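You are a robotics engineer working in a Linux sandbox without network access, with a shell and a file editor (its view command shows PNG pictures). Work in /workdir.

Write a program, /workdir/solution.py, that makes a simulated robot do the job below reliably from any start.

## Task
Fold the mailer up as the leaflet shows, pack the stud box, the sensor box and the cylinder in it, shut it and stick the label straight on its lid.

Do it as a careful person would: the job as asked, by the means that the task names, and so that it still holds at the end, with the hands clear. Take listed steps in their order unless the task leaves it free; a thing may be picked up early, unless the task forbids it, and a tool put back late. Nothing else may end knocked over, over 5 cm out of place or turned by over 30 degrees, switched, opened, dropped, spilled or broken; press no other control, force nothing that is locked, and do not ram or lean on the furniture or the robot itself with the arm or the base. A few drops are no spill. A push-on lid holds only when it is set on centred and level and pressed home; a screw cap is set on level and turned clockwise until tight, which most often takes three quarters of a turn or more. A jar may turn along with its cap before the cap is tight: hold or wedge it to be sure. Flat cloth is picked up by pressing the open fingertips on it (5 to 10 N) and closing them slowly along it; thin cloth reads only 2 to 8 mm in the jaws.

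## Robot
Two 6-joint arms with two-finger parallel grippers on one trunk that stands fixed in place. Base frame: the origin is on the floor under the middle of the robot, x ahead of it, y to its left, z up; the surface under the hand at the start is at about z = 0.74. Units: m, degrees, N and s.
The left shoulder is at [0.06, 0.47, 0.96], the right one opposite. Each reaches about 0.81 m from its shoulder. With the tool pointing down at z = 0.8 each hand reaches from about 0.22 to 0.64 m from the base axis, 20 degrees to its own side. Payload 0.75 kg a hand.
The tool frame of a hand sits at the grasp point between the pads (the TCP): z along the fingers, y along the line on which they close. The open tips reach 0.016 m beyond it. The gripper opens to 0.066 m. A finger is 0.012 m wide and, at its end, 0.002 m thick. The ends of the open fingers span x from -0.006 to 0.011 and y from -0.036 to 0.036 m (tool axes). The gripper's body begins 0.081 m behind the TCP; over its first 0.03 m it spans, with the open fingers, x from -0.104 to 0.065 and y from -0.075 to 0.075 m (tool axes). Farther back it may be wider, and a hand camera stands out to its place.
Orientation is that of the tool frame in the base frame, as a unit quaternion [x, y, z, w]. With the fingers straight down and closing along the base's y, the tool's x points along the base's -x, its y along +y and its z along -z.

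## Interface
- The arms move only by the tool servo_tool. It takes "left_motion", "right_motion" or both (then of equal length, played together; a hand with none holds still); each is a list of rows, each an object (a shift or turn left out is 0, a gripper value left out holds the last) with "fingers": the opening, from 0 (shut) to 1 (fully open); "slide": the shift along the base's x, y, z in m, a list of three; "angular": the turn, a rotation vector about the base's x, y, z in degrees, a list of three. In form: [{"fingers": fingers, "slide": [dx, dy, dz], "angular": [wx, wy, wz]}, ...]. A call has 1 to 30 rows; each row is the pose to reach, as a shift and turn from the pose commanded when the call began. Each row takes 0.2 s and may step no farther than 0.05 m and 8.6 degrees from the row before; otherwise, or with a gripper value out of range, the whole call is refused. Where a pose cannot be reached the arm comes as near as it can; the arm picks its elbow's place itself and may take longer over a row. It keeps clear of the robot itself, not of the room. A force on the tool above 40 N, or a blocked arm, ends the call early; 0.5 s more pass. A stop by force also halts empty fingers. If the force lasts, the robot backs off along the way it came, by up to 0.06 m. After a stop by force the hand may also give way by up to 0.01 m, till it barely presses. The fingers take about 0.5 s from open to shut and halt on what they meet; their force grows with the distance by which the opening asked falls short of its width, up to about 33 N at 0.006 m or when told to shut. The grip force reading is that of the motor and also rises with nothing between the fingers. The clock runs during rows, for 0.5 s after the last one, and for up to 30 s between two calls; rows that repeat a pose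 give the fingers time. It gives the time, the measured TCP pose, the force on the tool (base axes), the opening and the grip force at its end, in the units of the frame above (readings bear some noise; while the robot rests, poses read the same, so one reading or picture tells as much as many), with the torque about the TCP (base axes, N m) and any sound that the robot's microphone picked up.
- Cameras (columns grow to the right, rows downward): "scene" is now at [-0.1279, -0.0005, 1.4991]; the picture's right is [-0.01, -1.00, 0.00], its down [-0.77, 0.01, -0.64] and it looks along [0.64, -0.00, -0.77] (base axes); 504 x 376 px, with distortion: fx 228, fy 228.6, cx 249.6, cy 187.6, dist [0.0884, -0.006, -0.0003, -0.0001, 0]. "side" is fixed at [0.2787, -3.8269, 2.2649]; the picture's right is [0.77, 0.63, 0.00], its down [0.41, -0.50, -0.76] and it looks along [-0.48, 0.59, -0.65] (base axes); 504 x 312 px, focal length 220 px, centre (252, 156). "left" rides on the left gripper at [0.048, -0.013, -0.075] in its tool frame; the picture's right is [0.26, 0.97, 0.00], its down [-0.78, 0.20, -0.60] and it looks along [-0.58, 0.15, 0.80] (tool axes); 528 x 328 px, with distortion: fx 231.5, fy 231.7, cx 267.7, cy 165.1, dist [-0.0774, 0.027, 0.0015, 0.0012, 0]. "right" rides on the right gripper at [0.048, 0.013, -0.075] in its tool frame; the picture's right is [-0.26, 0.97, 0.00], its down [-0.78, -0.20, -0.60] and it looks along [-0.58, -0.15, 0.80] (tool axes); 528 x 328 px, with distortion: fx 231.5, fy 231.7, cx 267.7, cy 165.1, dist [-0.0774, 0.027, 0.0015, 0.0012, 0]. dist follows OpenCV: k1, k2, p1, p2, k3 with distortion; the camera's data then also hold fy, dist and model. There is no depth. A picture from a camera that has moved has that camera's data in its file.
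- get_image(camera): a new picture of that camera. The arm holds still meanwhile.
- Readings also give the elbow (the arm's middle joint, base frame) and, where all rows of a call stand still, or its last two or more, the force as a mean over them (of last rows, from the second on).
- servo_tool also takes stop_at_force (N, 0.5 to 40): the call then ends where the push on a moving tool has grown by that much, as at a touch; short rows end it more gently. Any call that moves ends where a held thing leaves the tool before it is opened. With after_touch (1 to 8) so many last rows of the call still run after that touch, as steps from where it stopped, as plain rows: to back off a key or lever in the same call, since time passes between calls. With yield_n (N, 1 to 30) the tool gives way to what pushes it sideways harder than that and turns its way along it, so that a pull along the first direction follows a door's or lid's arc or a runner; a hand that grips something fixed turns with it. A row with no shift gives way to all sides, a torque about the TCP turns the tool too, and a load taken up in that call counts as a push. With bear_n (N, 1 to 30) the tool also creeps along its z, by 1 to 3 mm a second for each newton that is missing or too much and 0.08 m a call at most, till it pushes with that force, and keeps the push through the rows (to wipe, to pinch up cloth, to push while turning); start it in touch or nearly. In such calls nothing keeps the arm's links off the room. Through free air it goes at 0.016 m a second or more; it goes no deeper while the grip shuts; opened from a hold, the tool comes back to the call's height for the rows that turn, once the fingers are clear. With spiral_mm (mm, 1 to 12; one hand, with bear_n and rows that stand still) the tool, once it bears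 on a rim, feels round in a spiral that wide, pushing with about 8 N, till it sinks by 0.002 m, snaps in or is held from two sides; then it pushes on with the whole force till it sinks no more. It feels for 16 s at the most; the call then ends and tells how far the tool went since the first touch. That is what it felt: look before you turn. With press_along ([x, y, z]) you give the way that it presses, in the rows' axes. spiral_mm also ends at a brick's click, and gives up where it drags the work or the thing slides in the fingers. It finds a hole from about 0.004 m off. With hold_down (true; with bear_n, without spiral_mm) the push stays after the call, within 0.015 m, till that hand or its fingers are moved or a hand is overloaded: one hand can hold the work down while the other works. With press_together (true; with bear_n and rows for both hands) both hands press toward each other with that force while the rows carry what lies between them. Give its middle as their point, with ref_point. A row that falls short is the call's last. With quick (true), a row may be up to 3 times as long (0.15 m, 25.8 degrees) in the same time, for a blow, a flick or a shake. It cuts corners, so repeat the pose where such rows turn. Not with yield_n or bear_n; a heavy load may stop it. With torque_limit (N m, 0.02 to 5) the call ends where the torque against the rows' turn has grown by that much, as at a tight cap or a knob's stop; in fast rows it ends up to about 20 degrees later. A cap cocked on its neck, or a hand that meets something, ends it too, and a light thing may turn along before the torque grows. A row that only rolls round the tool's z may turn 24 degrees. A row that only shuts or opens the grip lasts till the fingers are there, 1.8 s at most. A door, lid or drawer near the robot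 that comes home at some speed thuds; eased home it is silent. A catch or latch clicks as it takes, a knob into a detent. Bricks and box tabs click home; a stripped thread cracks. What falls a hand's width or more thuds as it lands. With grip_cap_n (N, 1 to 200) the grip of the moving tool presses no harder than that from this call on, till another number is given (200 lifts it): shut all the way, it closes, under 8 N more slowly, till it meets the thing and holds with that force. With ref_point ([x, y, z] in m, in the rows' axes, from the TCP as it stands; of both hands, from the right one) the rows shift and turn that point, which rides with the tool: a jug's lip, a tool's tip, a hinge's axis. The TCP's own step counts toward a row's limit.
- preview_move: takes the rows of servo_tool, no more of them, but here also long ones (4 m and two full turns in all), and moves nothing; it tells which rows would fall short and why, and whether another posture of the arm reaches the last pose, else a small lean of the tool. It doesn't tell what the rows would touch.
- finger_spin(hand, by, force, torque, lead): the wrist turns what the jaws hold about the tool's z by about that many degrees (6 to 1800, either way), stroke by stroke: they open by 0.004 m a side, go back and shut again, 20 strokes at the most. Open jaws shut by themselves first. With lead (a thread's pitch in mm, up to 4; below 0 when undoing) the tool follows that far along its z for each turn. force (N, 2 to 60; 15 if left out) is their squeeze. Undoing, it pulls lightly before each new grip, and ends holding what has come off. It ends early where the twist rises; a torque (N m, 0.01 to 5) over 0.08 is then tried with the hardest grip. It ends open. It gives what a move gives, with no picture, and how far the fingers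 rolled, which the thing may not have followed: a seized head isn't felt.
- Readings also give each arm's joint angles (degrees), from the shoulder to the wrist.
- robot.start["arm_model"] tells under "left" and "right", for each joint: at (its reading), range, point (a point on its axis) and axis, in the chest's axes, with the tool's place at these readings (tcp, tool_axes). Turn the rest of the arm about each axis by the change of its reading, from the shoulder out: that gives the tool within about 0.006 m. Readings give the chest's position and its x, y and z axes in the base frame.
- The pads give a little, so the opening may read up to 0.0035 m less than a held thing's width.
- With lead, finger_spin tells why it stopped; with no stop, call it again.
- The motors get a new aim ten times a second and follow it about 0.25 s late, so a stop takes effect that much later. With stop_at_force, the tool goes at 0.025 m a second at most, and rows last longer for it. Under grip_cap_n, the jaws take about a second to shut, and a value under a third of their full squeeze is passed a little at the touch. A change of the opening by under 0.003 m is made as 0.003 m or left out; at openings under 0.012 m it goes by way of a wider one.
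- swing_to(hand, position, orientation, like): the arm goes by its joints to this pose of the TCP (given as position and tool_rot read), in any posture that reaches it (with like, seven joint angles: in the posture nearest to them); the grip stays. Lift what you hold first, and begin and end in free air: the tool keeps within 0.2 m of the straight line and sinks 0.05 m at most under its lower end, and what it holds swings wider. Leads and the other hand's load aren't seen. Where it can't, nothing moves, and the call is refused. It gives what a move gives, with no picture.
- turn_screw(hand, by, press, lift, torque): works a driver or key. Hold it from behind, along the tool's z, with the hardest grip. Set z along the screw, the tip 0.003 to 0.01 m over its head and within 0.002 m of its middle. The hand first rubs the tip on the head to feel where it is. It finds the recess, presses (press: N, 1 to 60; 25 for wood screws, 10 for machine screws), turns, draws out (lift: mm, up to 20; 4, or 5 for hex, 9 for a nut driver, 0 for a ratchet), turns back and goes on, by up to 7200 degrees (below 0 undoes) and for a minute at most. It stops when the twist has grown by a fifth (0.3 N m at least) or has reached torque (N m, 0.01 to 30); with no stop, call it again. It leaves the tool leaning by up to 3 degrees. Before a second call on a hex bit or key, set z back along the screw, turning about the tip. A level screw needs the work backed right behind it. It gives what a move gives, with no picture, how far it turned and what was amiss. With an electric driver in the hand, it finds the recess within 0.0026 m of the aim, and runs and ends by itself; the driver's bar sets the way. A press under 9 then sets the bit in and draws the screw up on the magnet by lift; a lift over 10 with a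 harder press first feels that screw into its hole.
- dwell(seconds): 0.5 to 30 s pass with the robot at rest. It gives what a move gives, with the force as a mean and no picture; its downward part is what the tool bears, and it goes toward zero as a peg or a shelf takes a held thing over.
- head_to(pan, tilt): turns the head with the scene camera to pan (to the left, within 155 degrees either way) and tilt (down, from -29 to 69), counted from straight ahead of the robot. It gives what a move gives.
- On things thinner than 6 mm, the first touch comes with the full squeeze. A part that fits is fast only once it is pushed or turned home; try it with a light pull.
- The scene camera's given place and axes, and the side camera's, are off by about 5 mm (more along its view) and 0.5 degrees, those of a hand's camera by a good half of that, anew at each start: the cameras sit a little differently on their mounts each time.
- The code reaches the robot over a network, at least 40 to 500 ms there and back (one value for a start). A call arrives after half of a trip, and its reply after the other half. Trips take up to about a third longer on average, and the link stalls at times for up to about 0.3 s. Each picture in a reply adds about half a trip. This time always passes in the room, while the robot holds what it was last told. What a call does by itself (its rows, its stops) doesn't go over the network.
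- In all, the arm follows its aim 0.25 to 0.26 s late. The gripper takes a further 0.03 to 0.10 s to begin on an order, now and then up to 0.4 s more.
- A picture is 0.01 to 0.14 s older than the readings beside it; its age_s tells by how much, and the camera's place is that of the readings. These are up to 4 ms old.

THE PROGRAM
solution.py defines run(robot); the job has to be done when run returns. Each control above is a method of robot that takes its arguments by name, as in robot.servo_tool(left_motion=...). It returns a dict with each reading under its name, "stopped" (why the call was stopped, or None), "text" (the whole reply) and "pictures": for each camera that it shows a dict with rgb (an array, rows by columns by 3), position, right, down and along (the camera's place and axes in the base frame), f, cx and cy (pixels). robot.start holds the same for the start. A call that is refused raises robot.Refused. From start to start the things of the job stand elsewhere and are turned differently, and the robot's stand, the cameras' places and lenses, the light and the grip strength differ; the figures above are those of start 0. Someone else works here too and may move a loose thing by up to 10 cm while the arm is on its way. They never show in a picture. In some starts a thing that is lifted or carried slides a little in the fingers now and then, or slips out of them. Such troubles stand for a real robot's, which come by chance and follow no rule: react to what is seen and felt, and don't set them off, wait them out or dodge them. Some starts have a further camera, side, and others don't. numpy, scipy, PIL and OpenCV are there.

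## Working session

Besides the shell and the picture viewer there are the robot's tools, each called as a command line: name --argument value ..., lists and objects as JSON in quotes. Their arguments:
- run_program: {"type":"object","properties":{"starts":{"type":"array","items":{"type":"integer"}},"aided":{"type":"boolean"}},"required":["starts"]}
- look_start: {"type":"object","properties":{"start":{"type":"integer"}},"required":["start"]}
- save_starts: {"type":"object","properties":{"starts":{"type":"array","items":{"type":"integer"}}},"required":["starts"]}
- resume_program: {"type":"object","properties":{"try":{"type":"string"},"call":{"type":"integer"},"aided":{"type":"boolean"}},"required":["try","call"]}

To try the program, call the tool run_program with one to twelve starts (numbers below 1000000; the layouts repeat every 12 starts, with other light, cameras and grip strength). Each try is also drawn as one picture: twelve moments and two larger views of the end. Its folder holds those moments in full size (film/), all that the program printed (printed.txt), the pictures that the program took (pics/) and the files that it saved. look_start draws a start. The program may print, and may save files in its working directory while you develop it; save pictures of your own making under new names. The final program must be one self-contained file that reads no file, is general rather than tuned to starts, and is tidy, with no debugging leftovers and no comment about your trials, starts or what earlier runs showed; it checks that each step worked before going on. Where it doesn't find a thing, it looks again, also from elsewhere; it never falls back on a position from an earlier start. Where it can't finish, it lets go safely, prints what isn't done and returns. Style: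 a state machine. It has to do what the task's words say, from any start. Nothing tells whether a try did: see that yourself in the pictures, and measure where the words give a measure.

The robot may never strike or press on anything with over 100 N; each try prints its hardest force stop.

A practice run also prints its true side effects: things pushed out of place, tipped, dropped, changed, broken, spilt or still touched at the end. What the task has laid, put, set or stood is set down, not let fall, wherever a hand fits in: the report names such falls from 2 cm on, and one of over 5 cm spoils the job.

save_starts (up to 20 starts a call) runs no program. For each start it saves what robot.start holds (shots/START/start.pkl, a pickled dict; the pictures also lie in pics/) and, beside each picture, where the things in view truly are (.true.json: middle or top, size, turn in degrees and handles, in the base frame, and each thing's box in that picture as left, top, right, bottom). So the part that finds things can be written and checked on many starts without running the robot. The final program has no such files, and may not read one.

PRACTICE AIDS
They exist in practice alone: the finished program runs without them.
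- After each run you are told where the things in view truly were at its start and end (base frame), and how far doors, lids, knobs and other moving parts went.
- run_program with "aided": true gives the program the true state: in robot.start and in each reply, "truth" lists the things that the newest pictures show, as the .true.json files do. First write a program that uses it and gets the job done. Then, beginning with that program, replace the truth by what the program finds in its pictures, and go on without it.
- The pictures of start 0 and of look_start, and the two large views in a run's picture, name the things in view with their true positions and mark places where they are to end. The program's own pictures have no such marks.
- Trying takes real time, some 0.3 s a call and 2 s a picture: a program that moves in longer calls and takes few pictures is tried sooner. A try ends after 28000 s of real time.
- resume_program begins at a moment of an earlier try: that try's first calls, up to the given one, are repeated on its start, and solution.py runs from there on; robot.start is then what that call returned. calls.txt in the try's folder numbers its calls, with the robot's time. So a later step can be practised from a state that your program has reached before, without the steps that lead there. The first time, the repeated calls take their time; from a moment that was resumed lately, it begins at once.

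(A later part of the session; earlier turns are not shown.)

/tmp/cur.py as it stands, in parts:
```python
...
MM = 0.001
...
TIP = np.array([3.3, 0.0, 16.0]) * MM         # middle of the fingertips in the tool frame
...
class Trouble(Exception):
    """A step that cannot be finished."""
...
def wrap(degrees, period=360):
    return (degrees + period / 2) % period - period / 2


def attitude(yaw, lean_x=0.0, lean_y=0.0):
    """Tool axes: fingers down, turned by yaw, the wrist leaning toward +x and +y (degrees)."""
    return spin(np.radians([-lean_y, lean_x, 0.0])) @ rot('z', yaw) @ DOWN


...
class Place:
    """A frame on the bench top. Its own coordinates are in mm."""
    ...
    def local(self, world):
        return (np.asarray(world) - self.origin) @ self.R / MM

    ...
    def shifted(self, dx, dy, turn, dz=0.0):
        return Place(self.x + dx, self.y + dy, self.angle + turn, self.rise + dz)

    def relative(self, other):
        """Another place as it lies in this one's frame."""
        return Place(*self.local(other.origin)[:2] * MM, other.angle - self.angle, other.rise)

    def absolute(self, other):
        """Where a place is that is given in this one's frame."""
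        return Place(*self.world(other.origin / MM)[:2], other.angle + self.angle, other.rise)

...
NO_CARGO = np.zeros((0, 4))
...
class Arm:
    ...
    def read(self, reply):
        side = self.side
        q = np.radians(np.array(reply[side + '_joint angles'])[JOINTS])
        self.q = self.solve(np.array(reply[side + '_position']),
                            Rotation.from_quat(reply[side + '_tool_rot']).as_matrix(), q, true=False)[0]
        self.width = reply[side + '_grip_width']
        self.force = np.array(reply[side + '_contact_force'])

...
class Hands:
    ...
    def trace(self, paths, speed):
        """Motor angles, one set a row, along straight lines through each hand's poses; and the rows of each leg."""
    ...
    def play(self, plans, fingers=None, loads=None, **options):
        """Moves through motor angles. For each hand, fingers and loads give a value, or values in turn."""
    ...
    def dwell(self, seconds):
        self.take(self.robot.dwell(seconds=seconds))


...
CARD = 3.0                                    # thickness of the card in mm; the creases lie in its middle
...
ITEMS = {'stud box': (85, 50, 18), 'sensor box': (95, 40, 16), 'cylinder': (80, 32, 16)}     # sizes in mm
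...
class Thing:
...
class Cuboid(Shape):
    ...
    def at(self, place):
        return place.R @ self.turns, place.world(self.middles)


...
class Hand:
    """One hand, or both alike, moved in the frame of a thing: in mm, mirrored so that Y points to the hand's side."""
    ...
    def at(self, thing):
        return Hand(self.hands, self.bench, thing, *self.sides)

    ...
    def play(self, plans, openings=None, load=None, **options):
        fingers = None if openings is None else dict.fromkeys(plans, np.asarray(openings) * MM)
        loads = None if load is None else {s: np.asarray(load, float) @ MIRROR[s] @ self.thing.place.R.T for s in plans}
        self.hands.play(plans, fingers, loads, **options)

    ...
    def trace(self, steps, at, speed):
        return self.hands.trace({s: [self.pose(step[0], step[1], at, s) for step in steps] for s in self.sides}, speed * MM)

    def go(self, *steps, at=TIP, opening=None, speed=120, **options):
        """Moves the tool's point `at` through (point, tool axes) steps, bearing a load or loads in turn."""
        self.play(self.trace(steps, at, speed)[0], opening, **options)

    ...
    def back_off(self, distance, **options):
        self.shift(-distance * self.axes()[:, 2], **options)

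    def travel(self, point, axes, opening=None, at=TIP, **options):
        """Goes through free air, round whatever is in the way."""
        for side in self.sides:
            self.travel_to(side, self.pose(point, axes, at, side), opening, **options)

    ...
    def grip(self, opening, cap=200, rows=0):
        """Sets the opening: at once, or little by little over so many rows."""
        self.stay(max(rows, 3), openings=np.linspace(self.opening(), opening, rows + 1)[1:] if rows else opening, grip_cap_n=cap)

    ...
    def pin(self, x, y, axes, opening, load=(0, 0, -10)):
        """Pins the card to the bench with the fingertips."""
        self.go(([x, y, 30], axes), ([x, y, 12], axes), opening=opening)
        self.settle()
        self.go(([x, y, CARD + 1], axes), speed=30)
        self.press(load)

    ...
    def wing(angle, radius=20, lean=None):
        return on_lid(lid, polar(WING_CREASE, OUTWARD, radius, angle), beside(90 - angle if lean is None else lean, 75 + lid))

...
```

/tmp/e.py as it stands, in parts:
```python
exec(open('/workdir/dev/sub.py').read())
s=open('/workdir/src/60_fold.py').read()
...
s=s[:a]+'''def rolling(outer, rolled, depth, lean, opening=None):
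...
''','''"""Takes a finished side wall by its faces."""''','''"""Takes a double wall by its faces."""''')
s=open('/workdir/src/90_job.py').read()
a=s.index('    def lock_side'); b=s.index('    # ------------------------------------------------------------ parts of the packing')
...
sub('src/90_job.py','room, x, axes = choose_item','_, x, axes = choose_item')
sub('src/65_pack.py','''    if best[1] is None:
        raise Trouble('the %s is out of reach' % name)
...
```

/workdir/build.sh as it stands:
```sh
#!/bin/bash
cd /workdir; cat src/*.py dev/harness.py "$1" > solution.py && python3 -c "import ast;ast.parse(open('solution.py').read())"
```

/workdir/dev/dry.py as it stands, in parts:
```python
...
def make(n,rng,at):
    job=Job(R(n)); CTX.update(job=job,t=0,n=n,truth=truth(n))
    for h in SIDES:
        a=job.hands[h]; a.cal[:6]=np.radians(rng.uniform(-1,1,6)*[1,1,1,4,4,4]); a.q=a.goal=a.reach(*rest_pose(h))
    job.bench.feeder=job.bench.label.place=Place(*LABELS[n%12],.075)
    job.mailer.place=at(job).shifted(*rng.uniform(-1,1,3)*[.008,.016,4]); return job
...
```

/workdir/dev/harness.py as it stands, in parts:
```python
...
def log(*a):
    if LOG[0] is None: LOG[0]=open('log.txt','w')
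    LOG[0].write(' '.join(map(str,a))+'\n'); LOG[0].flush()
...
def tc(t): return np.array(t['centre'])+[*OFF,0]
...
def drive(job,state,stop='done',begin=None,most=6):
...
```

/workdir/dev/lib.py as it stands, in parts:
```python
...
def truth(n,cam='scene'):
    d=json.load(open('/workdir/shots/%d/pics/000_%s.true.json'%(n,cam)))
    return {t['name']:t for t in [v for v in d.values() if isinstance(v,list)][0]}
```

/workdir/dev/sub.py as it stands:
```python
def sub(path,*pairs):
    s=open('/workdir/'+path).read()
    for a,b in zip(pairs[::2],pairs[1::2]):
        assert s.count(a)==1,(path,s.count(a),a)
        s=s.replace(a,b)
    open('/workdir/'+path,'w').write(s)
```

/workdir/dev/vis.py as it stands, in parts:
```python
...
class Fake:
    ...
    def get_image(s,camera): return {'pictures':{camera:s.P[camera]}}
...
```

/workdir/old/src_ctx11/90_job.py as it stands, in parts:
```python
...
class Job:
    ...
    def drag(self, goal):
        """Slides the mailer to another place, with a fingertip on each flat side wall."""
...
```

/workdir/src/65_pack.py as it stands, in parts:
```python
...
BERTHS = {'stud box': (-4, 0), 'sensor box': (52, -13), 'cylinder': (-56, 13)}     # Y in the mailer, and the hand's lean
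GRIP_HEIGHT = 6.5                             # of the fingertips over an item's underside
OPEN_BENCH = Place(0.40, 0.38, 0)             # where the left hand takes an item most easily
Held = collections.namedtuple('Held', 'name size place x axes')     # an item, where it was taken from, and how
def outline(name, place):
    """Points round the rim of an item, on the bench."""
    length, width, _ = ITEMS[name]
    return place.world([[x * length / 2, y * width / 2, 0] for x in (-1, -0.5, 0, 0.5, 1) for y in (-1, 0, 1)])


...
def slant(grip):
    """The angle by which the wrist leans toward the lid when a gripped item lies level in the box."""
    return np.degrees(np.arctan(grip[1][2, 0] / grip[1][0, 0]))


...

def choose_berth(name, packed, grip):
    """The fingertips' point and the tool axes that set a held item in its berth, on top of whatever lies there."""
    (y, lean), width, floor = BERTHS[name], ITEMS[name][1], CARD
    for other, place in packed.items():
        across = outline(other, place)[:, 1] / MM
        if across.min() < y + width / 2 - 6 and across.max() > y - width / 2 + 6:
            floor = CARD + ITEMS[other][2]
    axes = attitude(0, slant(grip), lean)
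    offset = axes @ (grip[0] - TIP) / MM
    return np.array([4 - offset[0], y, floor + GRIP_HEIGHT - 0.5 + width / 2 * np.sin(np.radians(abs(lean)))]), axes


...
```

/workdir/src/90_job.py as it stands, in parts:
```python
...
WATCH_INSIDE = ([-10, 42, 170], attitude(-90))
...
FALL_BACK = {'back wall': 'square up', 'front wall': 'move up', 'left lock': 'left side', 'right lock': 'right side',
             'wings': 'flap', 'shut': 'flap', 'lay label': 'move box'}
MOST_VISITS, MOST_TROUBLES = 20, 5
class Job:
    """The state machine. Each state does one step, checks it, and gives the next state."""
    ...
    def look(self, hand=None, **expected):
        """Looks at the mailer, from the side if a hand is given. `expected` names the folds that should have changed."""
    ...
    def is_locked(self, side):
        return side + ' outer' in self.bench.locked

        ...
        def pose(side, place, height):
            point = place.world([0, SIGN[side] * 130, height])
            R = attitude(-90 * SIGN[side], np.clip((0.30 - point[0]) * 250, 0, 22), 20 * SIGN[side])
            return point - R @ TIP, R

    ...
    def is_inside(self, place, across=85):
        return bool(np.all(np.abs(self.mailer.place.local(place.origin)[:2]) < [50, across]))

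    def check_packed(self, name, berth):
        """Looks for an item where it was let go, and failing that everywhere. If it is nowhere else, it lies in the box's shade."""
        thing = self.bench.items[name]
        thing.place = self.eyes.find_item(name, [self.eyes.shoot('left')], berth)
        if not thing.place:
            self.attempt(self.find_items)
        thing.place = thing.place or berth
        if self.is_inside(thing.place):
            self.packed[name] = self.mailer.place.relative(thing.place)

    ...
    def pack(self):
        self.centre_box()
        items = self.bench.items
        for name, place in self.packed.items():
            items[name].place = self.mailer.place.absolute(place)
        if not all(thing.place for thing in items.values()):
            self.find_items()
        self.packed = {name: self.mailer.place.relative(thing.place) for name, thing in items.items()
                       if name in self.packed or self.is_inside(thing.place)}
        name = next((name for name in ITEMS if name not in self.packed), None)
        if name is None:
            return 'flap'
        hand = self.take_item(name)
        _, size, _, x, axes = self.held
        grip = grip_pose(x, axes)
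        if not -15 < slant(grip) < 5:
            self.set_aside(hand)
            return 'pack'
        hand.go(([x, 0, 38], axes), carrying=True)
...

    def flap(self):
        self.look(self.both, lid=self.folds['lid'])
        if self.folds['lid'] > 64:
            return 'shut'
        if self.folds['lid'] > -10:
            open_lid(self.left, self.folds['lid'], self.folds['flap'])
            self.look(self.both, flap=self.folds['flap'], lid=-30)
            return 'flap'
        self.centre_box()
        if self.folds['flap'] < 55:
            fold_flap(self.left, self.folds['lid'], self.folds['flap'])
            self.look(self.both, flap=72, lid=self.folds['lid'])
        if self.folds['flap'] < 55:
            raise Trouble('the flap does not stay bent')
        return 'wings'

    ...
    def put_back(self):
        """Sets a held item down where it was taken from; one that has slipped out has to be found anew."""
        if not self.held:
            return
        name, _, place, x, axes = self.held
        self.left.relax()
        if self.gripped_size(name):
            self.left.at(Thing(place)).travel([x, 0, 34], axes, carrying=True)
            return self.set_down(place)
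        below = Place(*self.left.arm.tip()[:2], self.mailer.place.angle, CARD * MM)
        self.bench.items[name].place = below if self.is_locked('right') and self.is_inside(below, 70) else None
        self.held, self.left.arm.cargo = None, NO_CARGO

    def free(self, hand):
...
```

```bash
cd /workdir && python3 - <<'E'
exec(open('dev/sub.py').read())
sub('src/65_pack.py',
'''def choose_berth(name, packed, grip):
    """The fingertips' point and the tool axes that set a held item in its berth, on top of whatever lies there."""
    (y, lean), width, floor = BERTHS[name], ITEMS[name][1], CARD
    for other, place in packed.items():
        across = outline(other, place)[:, 1] / MM
        if across.min() < y + width / 2 - 6 and across.max() > y - width / 2 + 6:
            floor = CARD + ITEMS[other][2]
    axes = attitude(0, slant(grip), lean)
    offset = axes @ (grip[0] - TIP) / MM
    return np.array([4 - offset[0], y, floor + GRIP_HEIGHT - 0.5 + width / 2 * np.sin(np.radians(abs(lean)))]), axes
''','''def floor_under(name, y, packed):
    """The height (mm) at which an item comes to lie at a place along the box: on top of whatever was packed there before it."""
    floor, width = CARD, ITEMS[name][1]
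    for other in itertools.takewhile(lambda other: other != name, packed):
        across = outline(other, packed[other])[:, 1] / MM
        if across.min() < y + width / 2 - 6 and across.max() > y - width / 2 + 6:
            floor = CARD + ITEMS[other][2]
    return floor


def choose_berth(name, packed, grip):
    """The fingertips' point and the tool axes that set a held item in its berth."""
    y, lean = BERTHS[name]
    axes = attitude(0, slant(grip), lean)
    offset = axes @ (grip[0] - TIP) / MM
    height = floor_under(name, y, packed) + GRIP_HEIGHT - 0.5 + ITEMS[name][1] / 2 * np.sin(np.radians(abs(lean)))
    return np.array([4 - offset[0], y, height]), axes


def way_clear(name, place):
    """The shift (mm) that takes a packed item well away from where the flap and the wings go; none if it is clear of them."""
    points = outline(name, place) / MM
    way = np.array([max(FREE_FLOOR[0] - points[:, 0].min(), 0),
                    max(-FREE_FLOOR[1] - points[:, 1].min(), 0) - max(points[:, 1].max() - FREE_FLOOR[1], 0), 0])
    return way + 9 * np.sign(way)
''',
"OPEN_BENCH =","FREE_FLOOR = (-48, 81)                        # the least X and the most Y that flap and wings leave to the items\nOPEN_BENCH =")
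sub('src/90_job.py',
"""        name = next((name for name in ITEMS if name not in self.packed), None)
""","""        if self.astray() and self.visits['draw in'] < 4:
            return 'draw in'
        name = next((name for name in ITEMS if name not in self.packed), None)
""",
"""        self.packed = {name: self.mailer.place.relative(thing.place) for name, thing in items.items()
                       if name in self.packed or self.is_inside(thing.place)}
""","""        self.packed.update({name: self.mailer.place.relative(thing.place) for name, thing in items.items()
                            if self.is_inside(thing.place)})
""",
"""    def check_packed(self, name, berth):""","""    def astray(self):
        return next((name for name, place in self.packed.items() if way_clear(name, place).any()), None)

    def check_packed(self, name, berth):""",
"""    def flap(self):
""",'''    def draw_in(self):
        """Draws a packed item by its top, out of the way of the flap or a wing."""
        name = self.astray()
        place = self.packed[name]
        way, y = way_clear(name, place), place.y / MM
        top = Place(place.x, place.y, 0, (floor_under(name, y, self.packed) + ITEMS[name][2] - CARD) * MM)
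        hand, axes = self.left.at(Thing(self.mailer.place.absolute(top))), attitude(0, -5, -y / 5)
        hand.travel([0, 0, 85], axes, 0)
        hand.pin(0, 0, axes, 0, load=[0, 0, -5])
        hand.drag(way)
        hand.back_off(40)
        self.left.travel(*WATCH_INSIDE, 66)
        self.look()
        self.check_packed(name, self.mailer.place.absolute(place.shifted(*way[:2] * MM, 0)))
        return 'pack'

    def flap(self):
''',
"""        self.bench.items[name].place = below if self.is_locked('right') and self.is_inside(below, 70) else None
        self.held, self.left.arm.cargo = None, NO_CARGO
""","""        self.bench.items[name].place, self.held, self.left.arm.cargo = None, None, NO_CARGO
        if self.is_locked('right') and self.is_inside(below, 70):
            self.left.travel(*WATCH_INSIDE, 66)
            self.check_packed(name, below)
""",
"""             'wings': 'flap',""","""             'draw in': 'pack', 'wings': 'flap',""")
E
cat > dev/e42.py <<'E'
RESUME=[('099_start156',465)]
DROP={'stud box':85,'sensor box':None,'cylinder':None}
exec(open('/workdir/dev/drop.py').read())
E
cat > dev/drop.py <<'E'
def run(robot):
    job,state=make(robot); spy=job.hands.robot; go=Hand.go
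    def where(tag):
        spy.get_image(camera='scene'); spy.dwell(seconds=.5); s=''
        for n in ITEMS:
            t=spy.truth.get(n)
            if t and t['n']>spy.n-12 and job.is_inside(Place(*tc(t)[:2],0),140): s+=' %s(%.0f,%.0f,%.0f,a%.0f,t%.0f)'%(n[:3],*job.mailer.place.local(tc(t)),wrap(t['yaw']-job.mailer.place.angle,180),t['tilt'])
        log('WHERE',tag,s,{n[:3]:'%.0f,%.0f,a%.0f'%(p.x*1000,p.y*1000,p.angle) for n,p in job.packed.items()})
    def dropping(self,*steps,**k):
        if k.get('speed')==150 and job.held and DROP.get(job.held.name) is not None:
            Y=DROP.pop(job.held.name); plan=self.trace(steps,TIP,150)[0]['left']
            ys=[job.mailer.place.local(self.arm.pose(q)[0])[1] for q in plan]; i=next((i for i,y in enumerate(ys) if y<Y),len(ys)-1)
            plan=(plan+[plan[-1]]*2)[:i+2]; self.play({'left':plan},[0]*i+[job.held.size[1]+10]*2)
            raise Trouble('TEST DROP')
        return go(self,*steps,**k)
    Hand.go=dropping; pack=Job.pack
    def packing(self): where('pack'); return pack(self)
    Job.pack=packing
    drive(job,state,stop='take label',most=5)
E
sed -i "s/exec(open('\/workdir\/dev\/drop.py').read())//" dev/e42.py; cat dev/e42.py dev/drop.py > /tmp/e.py; ./build.sh /tmp/e.py; timeout 300 python3 dev/dry.py all 0 4; ls runs/099_start156/ck_0465.pkl
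```

```text
0 26 t=869
4 25 t=849
   step.take_label right right base n=3 min -10
runs/099_start156/ck_0465.pkl
```

resume_program --try "099_start156" --call 465 --aided true

```text
start 156: the program ran to its end; ended at 1302 s after 226 calls; force stops 4, the hardest at 53 N; side effects: stud pack was dropped, not set down; stud box was let fall 8 cm into its place; picture: runs/106_start156/film.png
truly, at the start (base frame, m): mailer middle [0.329, 0.059, 0.741], turned -108.0 degrees; stud box middle [0.405, 0.331, 0.749], turned 165.0 degrees; mailer inside top [0.333, 0.058, 0.743], turned -108.0 degrees; sensor box middle [0.588, 0.24, 0.748], turned -63.0 degrees; cylinder middle [0.439, 0.439, 0.748], turned 104.0 degrees; label middle [0.444, -0.253, 0.815], turned -125.0 degrees; mailer right back ear middle [0.374, -0.082, 0.741], turned to 0.0 degrees (shut 90.0, open 0.0); mailer right outer wall middle [0.289, -0.064, 0.741], turned to -0.0 degrees (shut 90.0, open 0.0); mailer right wall top middle [0.278, -0.098, 0.741], turned to 0.0 degrees (shut 90.0, open 0.0); mailer right inner wall middle [0.267, -0.13, 0.741], turned to 0.0 degrees (shut 90.0, open 0.0); mailer right lid wing middle [0.461, -0.1, 0.741], turned to 0.0 degrees (shut 90.0, open 0.0); mailer back wall middle [0.413, 0.032, 0.741], turned to -0.0 degrees (shut 90.0, open 0.0); mailer right front ear middle [0.209, -0.028, 0.741], turned to -0.0 degrees (shut 90.0, open 0.0); mailer lid middle [0.495, 0.005, 0.741], turned to -0.0 degrees (shut 90.0, open 0.0); mailer front wall middle [0.246, 0.086, 0.741], turned to 0.0 degrees (shut 90.0, open 0.0); mailer left inner wall middle [0.391, 0.249, 0.741], turned to 0.0 degrees (shut 90.0, open 0.0)
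truly, at the end (base frame, m): mailer inside top [0.382, 0.071, 0.743], turned -90.0 degrees; label middle [0.444, -0.253, 0.815], turned -125.0 degrees; mailer right wall top middle [0.378, -0.025, 0.805], turned to 88.2 degrees (shut 90.0, open 0.0); mailer left wall top middle [0.378, 0.166, 0.805], turned to 90.2 degrees (shut 90.0, open 0.0); label feeder middle [0.48, -0.279, 0.777], turned -125.0 degrees; mailer right outer wall middle [0.378, -0.028, 0.773], turned to 89.6 degrees (shut 90.0, open 0.0); mailer left outer wall middle [0.378, 0.169, 0.773], turned to 89.6 degrees (shut 90.0, open 0.0); mailer right inner wall middle [0.378, -0.021, 0.774], turned to 91.1 degrees (shut 90.0, open 0.0); mailer left inner wall middle [0.378, 0.162, 0.773], turned to 89.1 degrees (shut 90.0, open 0.0); mailer left lid wing middle [0.379, 0.155, 0.779], turned to 96.3 degrees (shut 90.0, open 0.0); mailer lid middle [0.378, 0.071, 0.802], turned to 91.2 degrees (shut 90.0, open 0.0); mailer back wall middle [0.434, 0.071, 0.773], turned to 91.2 degrees (shut 90.0, open 0.0); mailer front wall middle [0.321, 0.07, 0.773], turned to 89.2 degrees (shut 90.0, open 0.0); leaflet middle [0.712, -0.152, 0.873], turned -97.0 degrees; orange sensor plug middle [0.531, -0.573, 0.765], turned -90.0 degrees
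truly, parts that move: mailer right back ear turns from 90 (shut) to 0 (open) degrees: 0 at the start, -16.8 to 138.7 on the way, 89.5 at the end; mailer right outer wall turns from 90 (shut) to 0 (open) degrees: -0 at the start, -0.1 to 90.4 on the way, 89.6 at the end; mailer right wall top turns from 90 (shut) to 0 (open) degrees: 0 at the start, -3.5 to 99 on the way, 88.2 at the end; mailer right inner wall turns from 90 (shut) to 0 (open) degrees: 0 at the start, 0 to 109.5 on the way, 91.1 at the end; mailer right lid wing turns from 90 (shut) to 0 (open) degrees: 0 at the start, 0 to 172 on the way, 96.4 at the end; mailer back wall turns from 90 (shut) to 0 (open) degrees: -0 at the start, -0 to 132.3 on the way, 91.2 at the end; mailer right front ear turns from 90 (shut) to 0 (open) degrees: -0 at the start, -37.2 to 149.8 on the way, 89.5 at the end; mailer lid turns from 90 (shut) to 0 (open) degrees: -0 at the start, -80.4 to 91.2 on the way, 91.2 at the end
@481 pack: TEST DROP
@535 draw in: a move was cut short (stopped in row 2 (left hand): the force on the tool passed its limit at 42 N (t
@551 draw in: a move was cut short (stopped in row 2 (left hand): the force on the tool passed its limit at 46 N (t
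@567 draw in: a move was cut short (stopped in row 2 (left hand): the force on the tool passed its limit at 53 N (t
@586 draw in: a move was cut short (stopped in row 3 (left hand): the force on the tool passed its limit at 42 N (t
wings@644 shut@668 take label@691 t=1301 real=527
```

```bash
cd /workdir && ls src old | head -50 && wc -l src/*.py && grep -n "WHERE\|draw in\|stopped\|STOP" runs/106_start156/log.txt | tail -60
```

```text
old:
60_fold_lean50.py
final_v1.py
final_v2.py
harness_ctx4.py
src_ctx11
src_ctx12
src_ctx13
src_ctx14
src_ctx15
src_ctx16
src_ctx18
src_ctx4
src_ctx6
src_ctx9

src:
10_base.py
20_arm.py
25_box.py
27_bench.py
30_view.py
33_shape.py
37_cal.py
40_survey.py
45_eyes.py
50_hand.py
60_fold.py
65_pack.py
70_shut.py
75_label.py
90_job.py
99_run.py
   100 src/10_base.py
   286 src/20_arm.py
    48 src/25_box.py
   119 src/27_bench.py
   120 src/30_view.py
   176 src/33_shape.py
    81 src/37_cal.py
    15 src/40_survey.py
   147 src/45_eyes.py
   134 src/50_hand.py
   262 src/60_fold.py
   135 src/65_pack.py
   106 src/70_shut.py
    76 src/75_label.py
   731 src/90_job.py
     6 src/99_run.py
  2542 total
3:WHERE pack  {}
32:WHERE pack  stu(-1,27,12,a0,t180) {'stu': '1,27,a0'}
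57:WHERE pack  stu(-0,28,12,a0,t180) sen(10,72,23,a0,t90) {'stu': '1,27,a0', 'sen': '12,72,a1'}
58:=== draw in call 532 t=987
62:   [535] stopped in row 2 (left hand): the force on the tool passed its limit at 42 N (the readings are from after the stop); the commanded pose is now the measured one
63:TROUBLE draw in: a move was cut short (stopped in row 2 (left hand): the force on the tool passed its limit at 42 N (the readings are from after the stop); the commanded pose is now the measured one)
84:WHERE pack  stu(0,28,12,a-0,t180) sen(9,68,23,a-0,t90) {'stu': '1,27,a0', 'sen': '12,72,a1'}
85:=== draw in call 548 t=1012
91:   [551] stopped in row 2 (left hand): the force on the tool passed its limit at 46 N (the readings are from after the stop); the commanded pose is now the measured one
92:TROUBLE draw in: a move was cut short (stopped in row 2 (left hand): the force on the tool passed its limit at 46 N (the readings are from after the stop); the commanded pose is now the measured one)
113:WHERE pack  stu(-1,28,12,a-0,t180) sen(9,68,23,a1,t90) {'stu': '1,27,a0', 'sen': '12,72,a1'}
114:=== draw in call 564 t=1041
120:   [567] stopped in row 2 (left hand): the force on the tool passed its limit at 53 N (the readings are from after the stop); the commanded pose is now the measured one
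121:TROUBLE draw in: a move was cut short (stopped in row 2 (left hand): the force on the tool passed its limit at 53 N (the readings are from after the stop); the commanded pose is now the measured one)
142:WHERE pack  stu(-0,24,12,a1,t180) sen(8,63,23,a1,t90) {'stu': '1,27,a0', 'sen': '12,72,a1'}
143:=== draw in call 580 t=1070
152:   [586] stopped in row 3 (left hand): the force on the tool passed its limit at 42 N (the readings are from after the stop); the commanded pose is now the measured one
154:TROUBLE draw in: a move was cut short (stopped in row 3 (left hand): the force on the tool passed its limit at 42 N (the readings are from after the stop); the commanded pose is now the measured one)
175:WHERE pack  stu(0,19,12,a1,t180) sen(8,51,24,a1,t57) {'stu': '1,27,a0', 'sen': '12,72,a1'}
211:WHERE pack  stu(1,19,12,a1,t180) sen(8,51,24,a1,t57) cyl(8,-58,11,a-1,t0) {'stu': '1,27,a0', 'sen': '12,72,a1', 'cyl': '12,-59,a-1'}
289:   [677] stopped in row 11 (left hand): the held thing left the tool; the commanded pose is now the measured one
```

```bash
cd /workdir && diff -r old/src_ctx18 src | head -300
```

```text
diff -r old/src_ctx18/30_view.py src/30_view.py
9c9
< TINTS = {'card': (0.14, 0.40), 'plain': (0.015, 0.13), 'orange': (0.1, 1.0)}
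---
> TINTS = {'card': (0.14, 0.40), 'plain': (0.015, 0.16), 'orange': (0.1, 1.0)}
80c80,81
<         return inside * np.clip((self.gray - (30 if name == 'plain' else 16) * (self.tint > -0.02)) / 12, 0, 1) * self.clear
---
>         too_dark = np.where((name == 'plain') & (self.tint < high), 30, 16) * (self.tint > -0.02)
>         return inside * np.clip((self.gray - np.float32(too_dark)) / 12, 0, 1) * self.clear
diff -r old/src_ctx18/60_fold.py src/60_fold.py
247c247
< def seat_side_wall(hand, force=15):
---
> def seat_side_wall(hand, force=20):
diff -r old/src_ctx18/65_pack.py src/65_pack.py
6a7
> FREE_FLOOR = (-48, 81)                        # the least X and the most Y that flap and wings leave to the items
103,107c104,108
< def choose_berth(name, packed, grip):
<     """The fingertips' point and the tool axes that set a held item in its berth, on top of whatever lies there."""
<     (y, lean), width, floor = BERTHS[name], ITEMS[name][1], CARD
<     for other, place in packed.items():
<         across = outline(other, place)[:, 1] / MM
---
> def floor_under(name, y, packed):
>     """The height (mm) at which an item comes to lie at a place along the box: on top of whatever was packed there before it."""
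>     floor, width = CARD, ITEMS[name][1]
>     for other in itertools.takewhile(lambda other: other != name, packed):
>         across = outline(other, packed[other])[:, 1] / MM
109a111,116
>     return floor
> 
> 
> def choose_berth(name, packed, grip):
>     """The fingertips' point and the tool axes that set a held item in its berth."""
>     y, lean = BERTHS[name]
112c119,128
<     return np.array([4 - offset[0], y, floor + GRIP_HEIGHT - 0.5 + width / 2 * np.sin(np.radians(abs(lean)))]), axes
---
>     height = floor_under(name, y, packed) + GRIP_HEIGHT - 0.5 + ITEMS[name][1] / 2 * np.sin(np.radians(abs(lean)))
>     return np.array([4 - offset[0], y, height]), axes
> 
> 
> def way_clear(name, place):
>     """The shift (mm) that takes a packed item well away from where the flap and the wings go; none if it is clear of them."""
>     points = outline(name, place) / MM
>     way = np.array([max(FREE_FLOOR[0] - points[:, 0].min(), 0),
>                     max(-FREE_FLOOR[1] - points[:, 1].min(), 0) - max(points[:, 1].max() - FREE_FLOOR[1], 0), 0])
>     return way + 9 * np.sign(way)
diff -r old/src_ctx18/90_job.py src/90_job.py
13c13
<              'wings': 'flap', 'shut': 'flap', 'lay label': 'move box'}
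---
>              'draw in': 'pack', 'wings': 'flap', 'shut': 'flap', 'lay label': 'move box'}
321a322,334
>     def astray(self):
>         return next((name for name, place in self.packed.items() if way_clear(name, place).any()), None)
> 
>     def check_packed(self, name, berth):
>         """Looks for an item where it was let go, and failing that everywhere. If it is nowhere else, it lies in the box's shade."""
>         thing = self.bench.items[name]
>         thing.place = self.eyes.find_item(name, [self.eyes.shoot('left')], berth)
>         if not thing.place:
>             self.attempt(self.find_items)
>         thing.place = thing.place or berth
>         if self.is_inside(thing.place):
>             self.packed[name] = self.mailer.place.relative(thing.place)
> 
467,468c480,483
<         self.packed = {name: self.mailer.place.relative(thing.place) for name, thing in items.items()
<                        if name in self.packed or self.is_inside(thing.place)}
---
>         self.packed.update({name: self.mailer.place.relative(thing.place) for name, thing in items.items()
>                             if self.is_inside(thing.place)})
>         if self.astray() and self.visits['draw in'] < 4:
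>             return 'draw in'
489,490c504,520
<         there = self.mailer.place.absolute(Place(8 * MM, berth[1] * MM, 0, CARD * MM))
<         self.packed[name] = self.mailer.place.relative(self.eyes.find_item(name, [self.eyes.shoot(hand.side)], there) or there)
---
>         self.check_packed(name, self.mailer.place.absolute(Place(8 * MM, berth[1] * MM, 0, CARD * MM)))
>         return 'pack'
> 
>     def draw_in(self):
>         """Draws a packed item by its top, out of the way of the flap or a wing."""
>         name = self.astray()
>         place = self.packed[name]
>         way, y = way_clear(name, place), place.y / MM
>         top = Place(place.x, place.y, 0, (floor_under(name, y, self.packed) + ITEMS[name][2] - CARD) * MM)
>         hand, axes = self.left.at(Thing(self.mailer.place.absolute(top))), attitude(0, -5, -y / 5)
>         hand.travel([0, 0, 85], axes, 0)
>         hand.pin(0, 0, axes, 0, load=[0, 0, -5])
>         hand.drag(way)
>         hand.back_off(40)
>         self.left.travel(*WATCH_INSIDE, 66)
>         self.look()
>         self.check_packed(name, self.mailer.place.absolute(place.shifted(*way[:2] * MM, 0)))
660,661c690,693
<         self.bench.items[name].place = below if self.is_locked('right') and self.is_inside(below, 70) else None
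<         self.held, self.left.arm.cargo = None, NO_CARGO
---
>         self.bench.items[name].place, self.held, self.left.arm.cargo = None, None, NO_CARGO
>         if self.is_locked('right') and self.is_inside(below, 70):
>             self.left.travel(*WATCH_INSIDE, 66)
>             self.check_packed(name, below)
```

```bash
cd /workdir && sed -n 55,180p runs/106_start156/log.txt | cut -c1-220; cat src/50_hand.py
```

```text
  item 530 sensor box 1 (0.3647, 0.1528, 1.7) true(-2,-0,20,a-0.7,t90)
=== pack call 530 t=985
WHERE pack  stu(-0,28,12,a0,t180) sen(10,72,23,a0,t90) {'stu': '1,27,a0', 'sen': '12,72,a1'}
=== draw in call 532 t=987
533 travel.travel_to m(2,2,1,a0,t0)  | l(13,71,102)e(1,-1,1)f(4,-5,-1)w0
534 pin.dropping m(2,2,1,a0,t0)  | l(16,69,43)e(4,-3,16)f(-8,4,24)w0
   [535] stops so far: 1, the hardest at 42 N
   [535] stopped in row 2 (left hand): the force on the tool passed its limit at 42 N (the readings are from after the stop); the commanded pose is now the measured one
TROUBLE draw in: a move was cut short (stopped in row 2 (left hand): the force on the tool passed its limit at 42 N (the readings are from after the stop); the commanded pose is now the measured one)
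step:2529 draw_in:2320 pin:1199 settle:1186 settle:375 played:2672 play:326 send:364
   [536] stops so far: 1, the hardest at 42 N
536 attempt.relax m(3,1,1,a-1,t0)  | r(13,-233,144)e(0,-0,0)f(-1,-0,1)w66
   [537] stops so far: 1, the hardest at 42 N
537 attempt.grip m(3,1,1,a-1,t0)  | r(13,-233,144)e(0,-0,0)f(-1,-0,0)w66
   [538] stops so far: 1, the hardest at 42 N
538 attempt.back_off m(3,1,1,a-1,t0)  | r(12,-273,197)e(-0,0,-4)f(0,1,-3)w66
   [539] stops so far: 1, the hardest at 42 N
539 attempt.relax m(3,1,1,a-1,t0)  | l(18,66,45)e(0,0,-0)f(3,-3,0)w0
   [540] stops so far: 1, the hardest at 42 N
540 attempt.grip m(3,1,1,a-1,t0)  | l(18,65,47)e(0,-1,2)f(3,-5,1)w25
   [541] stops so far: 1, the hardest at 42 N
541 attempt.back_off m(3,1,1,a-1,t0)  | l(8,51,109)e(-2,1,-3)f(0,1,-3)w25
   [542] stops so far: 1, the hardest at 42 N
542 travel.travel_to m(3,1,1,a-1,t0)  | l(24,237,148)e(-0,2,-2)f(5,-0,0)w66
   [543] stops so far: 1, the hardest at 42 N
543 travel.travel_to m(3,1,1,a-1,t0)  | r(17,-233,151)e(1,2,1)f(-2,-1,1)w66
546 SEE (0.3566, 0.0809, 0.3) fr:92 ba:89 li:-42 fl:-3 Lw:1 Rw:2 ; m(1,1,1,a-0,t0)  | 
=== pack call 546 t=1007
   [548] stops so far: 1, the hardest at 42 N
WHERE pack  stu(0,28,12,a-0,t180) sen(9,68,23,a-0,t90) {'stu': '1,27,a0', 'sen': '12,72,a1'}
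=== draw in call 548 t=1012
   [549] stops so far: 1, the hardest at 42 N
549 travel.travel_to m(1,1,1,a-0,t0)  | l(9,73,99)e(-2,1,-2)f(-2,3,0)w0
   [550] stops so far: 1, the hardest at 42 N
550 pin.dropping m(1,1,1,a-0,t0)  | l(11,69,44)e(-1,-3,16)f(-11,9,28)w0
   [551] stops so far: 2, the hardest at 46 N
   [551] stopped in row 2 (left hand): the force on the tool passed its limit at 46 N (the readings are from after the stop); the commanded pose is now the measured one
TROUBLE draw in: a move was cut short (stopped in row 2 (left hand): the force on the tool passed its limit at 46 N (the readings are from after the stop); the commanded pose is now the measured one)
step:2529 draw_in:2320 pin:1199 settle:1186 settle:375 played:2672 play:326 send:364
   [552] stops so far: 2, the hardest at 46 N
552 attempt.relax m(1,1,1,a-0,t0)  | r(18,-232,150)e(0,-0,0)f(-1,-1,-0)w66
   [553] stops so far: 2, the hardest at 46 N
553 attempt.grip m(1,1,1,a-0,t0)  | r(18,-232,150)e(0,-0,0)f(-1,-0,1)w66
   [554] stops so far: 2, the hardest at 46 N
554 attempt.back_off m(1,1,1,a-0,t0)  | r(17,-273,204)e(-1,-1,-3)f(0,-0,-3)w66
   [555] stops so far: 2, the hardest at 46 N
555 attempt.relax m(1,1,1,a-0,t0)  | l(12,68,46)e(-0,0,-0)f(-1,1,2)w0
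   [556] stops so far: 2, the hardest at 46 N
556 attempt.grip m(1,1,1,a-0,t0)  | l(12,67,46)e(0,-1,-0)f(1,-2,2)w25
   [557] stops so far: 2, the hardest at 46 N
557 attempt.back_off m(1,1,1,a-0,t0)  | l(2,54,107)e(-2,3,-7)f(-0,0,-3)w25
   [558] stops so far: 2, the hardest at 46 N
558 travel.travel_to m(1,1,1,a-0,t0)  | l(21,237,145)e(-1,2,-5)f(5,-1,-1)w66
   [559] stops so far: 2, the hardest at 46 N
559 travel.travel_to m(1,1,1,a-0,t0)  | r(19,-235,149)e(-0,0,-1)f(1,0,2)w66
562 SEE (0.3574, 0.0807, 0.2) fr:92 ba:89 li:-42 fl:-3 Lw:1 Rw:2 ; m(0,1,1,a-0,t0)  | 
=== pack call 562 t=1036
   [564] stops so far: 2, the hardest at 46 N
WHERE pack  stu(-1,28,12,a-0,t180) sen(9,68,23,a1,t90) {'stu': '1,27,a0', 'sen': '12,72,a1'}
=== draw in call 564 t=1041
   [565] stops so far: 2, the hardest at 46 N
565 travel.travel_to m(0,1,1,a-0,t0)  | l(10,73,95)e(-2,1,-6)f(-3,5,0)w0
   [566] stops so far: 2, the hardest at 46 N
566 pin.dropping m(3,-1,1,a-0,t0)  | l(12,70,43)e(1,-2,15)f(-8,6,33)w0
   [567] stops so far: 3, the hardest at 53 N
   [567] stopped in row 2 (left hand): the force on the tool passed its limit at 53 N (the readings are from after the stop); the commanded pose is now the measured one
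TROUBLE draw in: a move was cut short (stopped in row 2 (left hand): the force on the tool passed its limit at 53 N (the readings are from after the stop); the commanded pose is now the measured one)
step:2529 draw_in:2320 pin:1199 settle:1186 settle:375 played:2672 play:326 send:364
   [568] stops so far: 3, the hardest at 53 N
568 attempt.relax m(5,-3,1,a-0,t0)  | r(17,-235,146)e(0,-0,0)f(-1,-0,0)w66
   [569] stops so far: 3, the hardest at 53 N
569 attempt.grip m(5,-3,1,a-0,t0)  | r(17,-235,146)e(0,0,0)f(-0,0,0)w66
   [570] stops so far: 3, the hardest at 53 N
570 attempt.back_off m(5,-3,1,a-0,t0)  | r(16,-277,199)e(-1,-2,-4)f(0,1,-3)w66
   [571] stops so far: 3, the hardest at 53 N
571 attempt.relax m(5,-3,1,a-0,t0)  | l(13,68,45)e(-2,-0,0)f(3,-4,-2)w0
   [572] stops so far: 3, the hardest at 53 N
572 attempt.grip m(5,-3,1,a-0,t0)  | l(13,68,50)e(-2,-1,5)f(1,-1,1)w25
   [573] stops so far: 3, the hardest at 53 N
573 attempt.back_off m(5,-3,1,a-0,t0)  | l(3,53,110)e(-5,2,-2)f(-1,1,-3)w25
   [574] stops so far: 3, the hardest at 53 N
574 travel.travel_to m(5,-3,1,a-0,t0)  | l(18,238,147)e(-3,3,-3)f(6,-1,-1)w66
   [575] stops so far: 3, the hardest at 53 N
575 travel.travel_to m(5,-3,1,a-0,t0)  | r(17,-237,149)e(-2,-1,-1)f(0,-1,2)w66
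578 SEE (0.3621, 0.0770, 0.3) fr:92 ba:89 li:-42 fl:-3 Lw:1 Rw:2 ; m(1,0,1,a-0,t0)  | 
=== pack call 578 t=1064
   [580] stops so far: 3, the hardest at 53 N
WHERE pack  stu(-0,24,12,a1,t180) sen(8,63,23,a1,t90) {'stu': '1,27,a0', 'sen': '12,72,a1'}
=== draw in call 580 t=1070
   [581] stops so far: 3, the hardest at 53 N
581 travel.travel_to m(1,0,1,a-0,t0)  | l(7,73,98)e(-4,1,-3)f(-3,4,-0)w0
   [582] stops so far: 3, the hardest at 53 N
582 pin.dropping m(2,-3,1,a-0,t0)  | l(9,72,38)e(-2,0,10)f(-7,6,25)w0
   [583] stops so far: 3, the hardest at 53 N
   [584] stops so far: 3, the hardest at 53 N
   [585] stops so far: 3, the hardest at 53 N
   [586] stops so far: 4, the hardest at 53 N
   [586] stopped in row 3 (left hand): the force on the tool passed its limit at 42 N (the readings are from after the stop); the commanded pose is now the measured one
586 pin.dropping m(9,-10,1,a1,t0)  | l(16,71,35)e(0,-0,0)f(-2,1,1)w0 r(11,-233,146)e(0,-0,0)f(-2,-0,0)w66
TROUBLE draw in: a move was cut short (stopped in row 3 (left hand): the force on the tool passed its limit at 42 N (the readings are from after the stop); the commanded pose is now the measured one)
step:2529 draw_in:2320 pin:1200 dropping:2712 go:1149 play:1139 played:2672 play:326 send:364
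   [587] stops so far: 4, the hardest at 53 N
587 attempt.relax m(9,-10,1,a1,t0)  | r(11,-233,146)e(0,0,0)f(-1,-0,-0)w66
   [588] stops so far: 4, the hardest at 53 N
588 attempt.grip m(9,-10,1,a1,t0)  | r(11,-233,146)e(0,0,0)f(-1,1,-0)w66
   [589] stops so far: 4, the hardest at 53 N
589 attempt.back_off m(9,-10,1,a1,t0)  | r(11,-274,200)e(-1,-1,-4)f(-0,-0,-4)w66
   [590] stops so far: 4, the hardest at 53 N
590 attempt.relax m(9,-10,1,a1,t0)  | l(17,70,34)e(1,-1,-0)f(-2,3,6)w0
   [591] stops so far: 4, the hardest at 53 N
591 attempt.grip m(10,-4,1,a1,t0)  | l(17,68,34)e(1,-2,-0)f(-1,-1,4)w25
   [592] stops so far: 4, the hardest at 53 N
592 attempt.back_off m(10,-3,1,a1,t0)  | l(8,55,95)e(-1,1,-7)f(-1,1,-4)w25
   [593] stops so far: 4, the hardest at 53 N
593 travel.travel_to m(10,-3,1,a1,t0)  | l(20,236,145)e(-1,1,-5)f(5,-0,-2)w66
   [594] stops so far: 4, the hardest at 53 N
594 travel.travel_to m(10,-3,1,a1,t0)  | r(19,-235,148)e(0,0,-2)f(-3,-2,1)w66
597 SEE (0.3708, 0.0739, 1.0) fr:92 ba:89 li:-42 fl:-2 Lw:1 Rw:2 ; m(1,1,1,a0,t0)  | 
=== pack call 597 t=1096
   [599] stops so far: 4, the hardest at 53 N
WHERE pack  stu(0,19,12,a1,t180) sen(8,51,24,a1,t57) {'stu': '1,27,a0', 'sen': '12,72,a1'}
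   [600] every row is in reach
   [601] stops so far: 4, the hardest at 53 N
601 travel.travel_to m(1,1,1,a0,t0)  | l(68,373,76)e(-2,1,-6)f(-4,-0,0)w66
  item 602 cylinder 1 (0.4343, 0.4458, -75.6) true(3,2,8,a-0.4,t0)
   [603] stops so far: 4, the hardest at 53 N


# ---------------------------------------------------------------- hands at a thing

NO_LOAD = np.zeros(3)
OUTWARD = np.array([0.0, 1.0])
MIRROR = {side: np.diag([1.0, SIGN[side], 1.0]) for side in SIDES}


def pad(axes, toward, opening):
    """The tip of the pad, in the tool frame, of the finger that lies toward a direction."""
    return TIP + [0, np.sign(axes[:, 1] @ np.r_[toward, 0][:3]) * opening * MM / 2, 0]


class Hand:
    """One hand, or both alike, moved in the frame of a thing: in mm, mirrored so that Y points to the hand's side."""

    def __init__(self, hands, bench, thing, *sides):
        self.hands, self.bench, self.thing, self.sides = hands, bench, thing, sides
        self.side, self.arm = sides[0], hands[sides[0]]

    def at(self, thing):
        return Hand(self.hands, self.bench, thing, *self.sides)

    def pose(self, point, axes, at=TIP, side=None):
        m = MIRROR[side or self.side]
        return self.thing.place.pose(m @ point, m @ axes @ m, m @ at)

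    def where(self, at=TIP):
        m = MIRROR[self.side]
        return m @ self.thing.place.local(self.arm.tip(m @ at))

    def axes(self):
        m = MIRROR[self.side]
        return m @ self.thing.place.R.T @ self.arm.pose(self.arm.goal)[1] @ m

    def opening(self):
        return min(self.hands[side].width for side in self.sides) / MM

    def lag(self):
        """How far (mm) the fingertips are from where they are meant to be."""
        return np.linalg.norm(self.arm.miss()) / MM

    def play(self, plans, openings=None, load=None, **options):
        fingers = None if openings is None else dict.fromkeys(plans, np.asarray(openings) * MM)
        loads = None if load is None else {s: np.asarray(load, float) @ MIRROR[s] @ self.thing.place.R.T for s in plans}
        self.hands.play(plans, fingers, loads, **options)

    def stay(self, rows, **options):
        self.play({side: [self.hands[side].goal] * rows for side in self.sides}, **options)

    def trace(self, steps, at, speed):
        return self.hands.trace({s: [self.pose(step[0], step[1], at, s) for step in steps] for s in self.sides}, speed * MM)

    def go(self, *steps, at=TIP, opening=None, speed=120, **options):
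        """Moves the tool's point `at` through (point, tool axes) steps, bearing a load or loads in turn."""
        self.play(self.trace(steps, at, speed)[0], opening, **options)

    def sweep(self, *steps, speed=60, **options):
        """Moves through (point, tool axes, opening) steps, with the fingers keeping pace."""
        plans, counts = self.trace(steps, TIP, speed)
        openings = np.interp(np.arange(1, sum(counts) + 1), np.cumsum([0] + counts), [self.opening()] + [s[2] for s in steps])
        self.play(plans, openings, **options)

    def shift(self, *shifts, opening=None, speed=120, **options):
        """Moves through shifts from where the hand is meant to be, without turning."""
        paths = {}
        for side in self.sides:
            p, R = self.hands[side].pose(self.hands[side].goal)
            paths[side] = [(p + self.thing.place.R @ MIRROR[side] @ shift * MM, R) for shift in shifts]
        self.play(self.hands.trace(paths, speed * MM)[0], opening, **options)

    def back_off(self, distance, **options):
        self.shift(-distance * self.axes()[:, 2], **options)

    def travel(self, point, axes, opening=None, at=TIP, **options):
        """Goes through free air, round whatever is in the way."""
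        for side in self.sides:
            self.travel_to(side, self.pose(point, axes, at, side), opening, **options)

    def travel_to(self, side, pose, opening=None, **options):
        arm = self.hands[side]
        goal = arm.stretch(pose[0] + pose[1] @ TIP, pose[1], arm.natural(*pose))
        router = Router(self.hands, side, self.bench.blocks(), max(arm.width, (opening or 0) * MM))
        self.play({side: router.route(arm.goal, goal)}, opening, **options)
        if np.linalg.norm(arm.miss()) > 7 * MM:
            self.hands.settle([side], 3 * MM)

    def grip(self, opening, cap=200, rows=0):
        """Sets the opening: at once, or little by little over so many rows."""
        self.stay(max(rows, 3), openings=np.linspace(self.opening(), opening, rows + 1)[1:] if rows else opening, grip_cap_n=cap)

    def settle(self):
        self.hands.settle(self.sides)

    def press(self, load):
        """From a pose that just touches: bears on the work with a force, without sliding."""
        self.stay(3, load=load)

    def relax(self):
        """Takes the load off where the hand is."""
        self.play({side: [self.hands[side].q.copy()] for side in self.sides}, load=NO_LOAD)

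    def pin(self, x, y, axes, opening, load=(0, 0, -10)):
        """Pins the card to the bench with the fingertips."""
        self.go(([x, y, 30], axes), ([x, y, 12], axes), opening=opening)
        self.settle()
        self.go(([x, y, CARD + 1], axes), speed=30)
        self.press(load)

    def drag(self, way):
        """Draws what the fingertips press on along the bench, and lets go."""
        self.shift(way, speed=40, load=[3.5 * unit(way) + [0, 0, -7]] * 6)
        self.let_go([0, 0, 50])

    def let_go(self, *shifts):
        self.relax()
        self.shift([0, 0, 8], *shifts)

    def lift_edge(self, edge, outward, axes, opening, steps, loads):
        """Slides a fingertip along the bench against an edge of the card, and carries that edge through the steps.

        The pull of the bench is eased off slowly, so that the finger is hard against the edge before it rises.
        Gives the shift by which the edge lay from where it was expected."""
        edge, out, at = np.r_[edge, 0], np.r_[outward, 0], pad(axes, outward, opening)
        self.travel(edge + 6 * out + [0, 0, 50], axes, opening, at)
        self.go((edge + 6 * out + [0, 0, 9], axes), at=at)
        self.settle()
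        self.go((edge + 6 * out, axes), at=at, speed=20, load=[NO_LOAD, [0, 0, -3]])
        self.go((edge - out, axes), at=at, speed=12, load=[*loads[0][:2], -3])
        self.go(steps[0], at=at, load=loads[0], stride=1.2 * MM)
        found = out * np.clip((self.where(at) - steps[0][0]) @ out, -4, 4)
        self.go(*[(point + found, axes) for point, axes in steps[1:]], at=at, speed=50, load=loads[1:])
        return found
```

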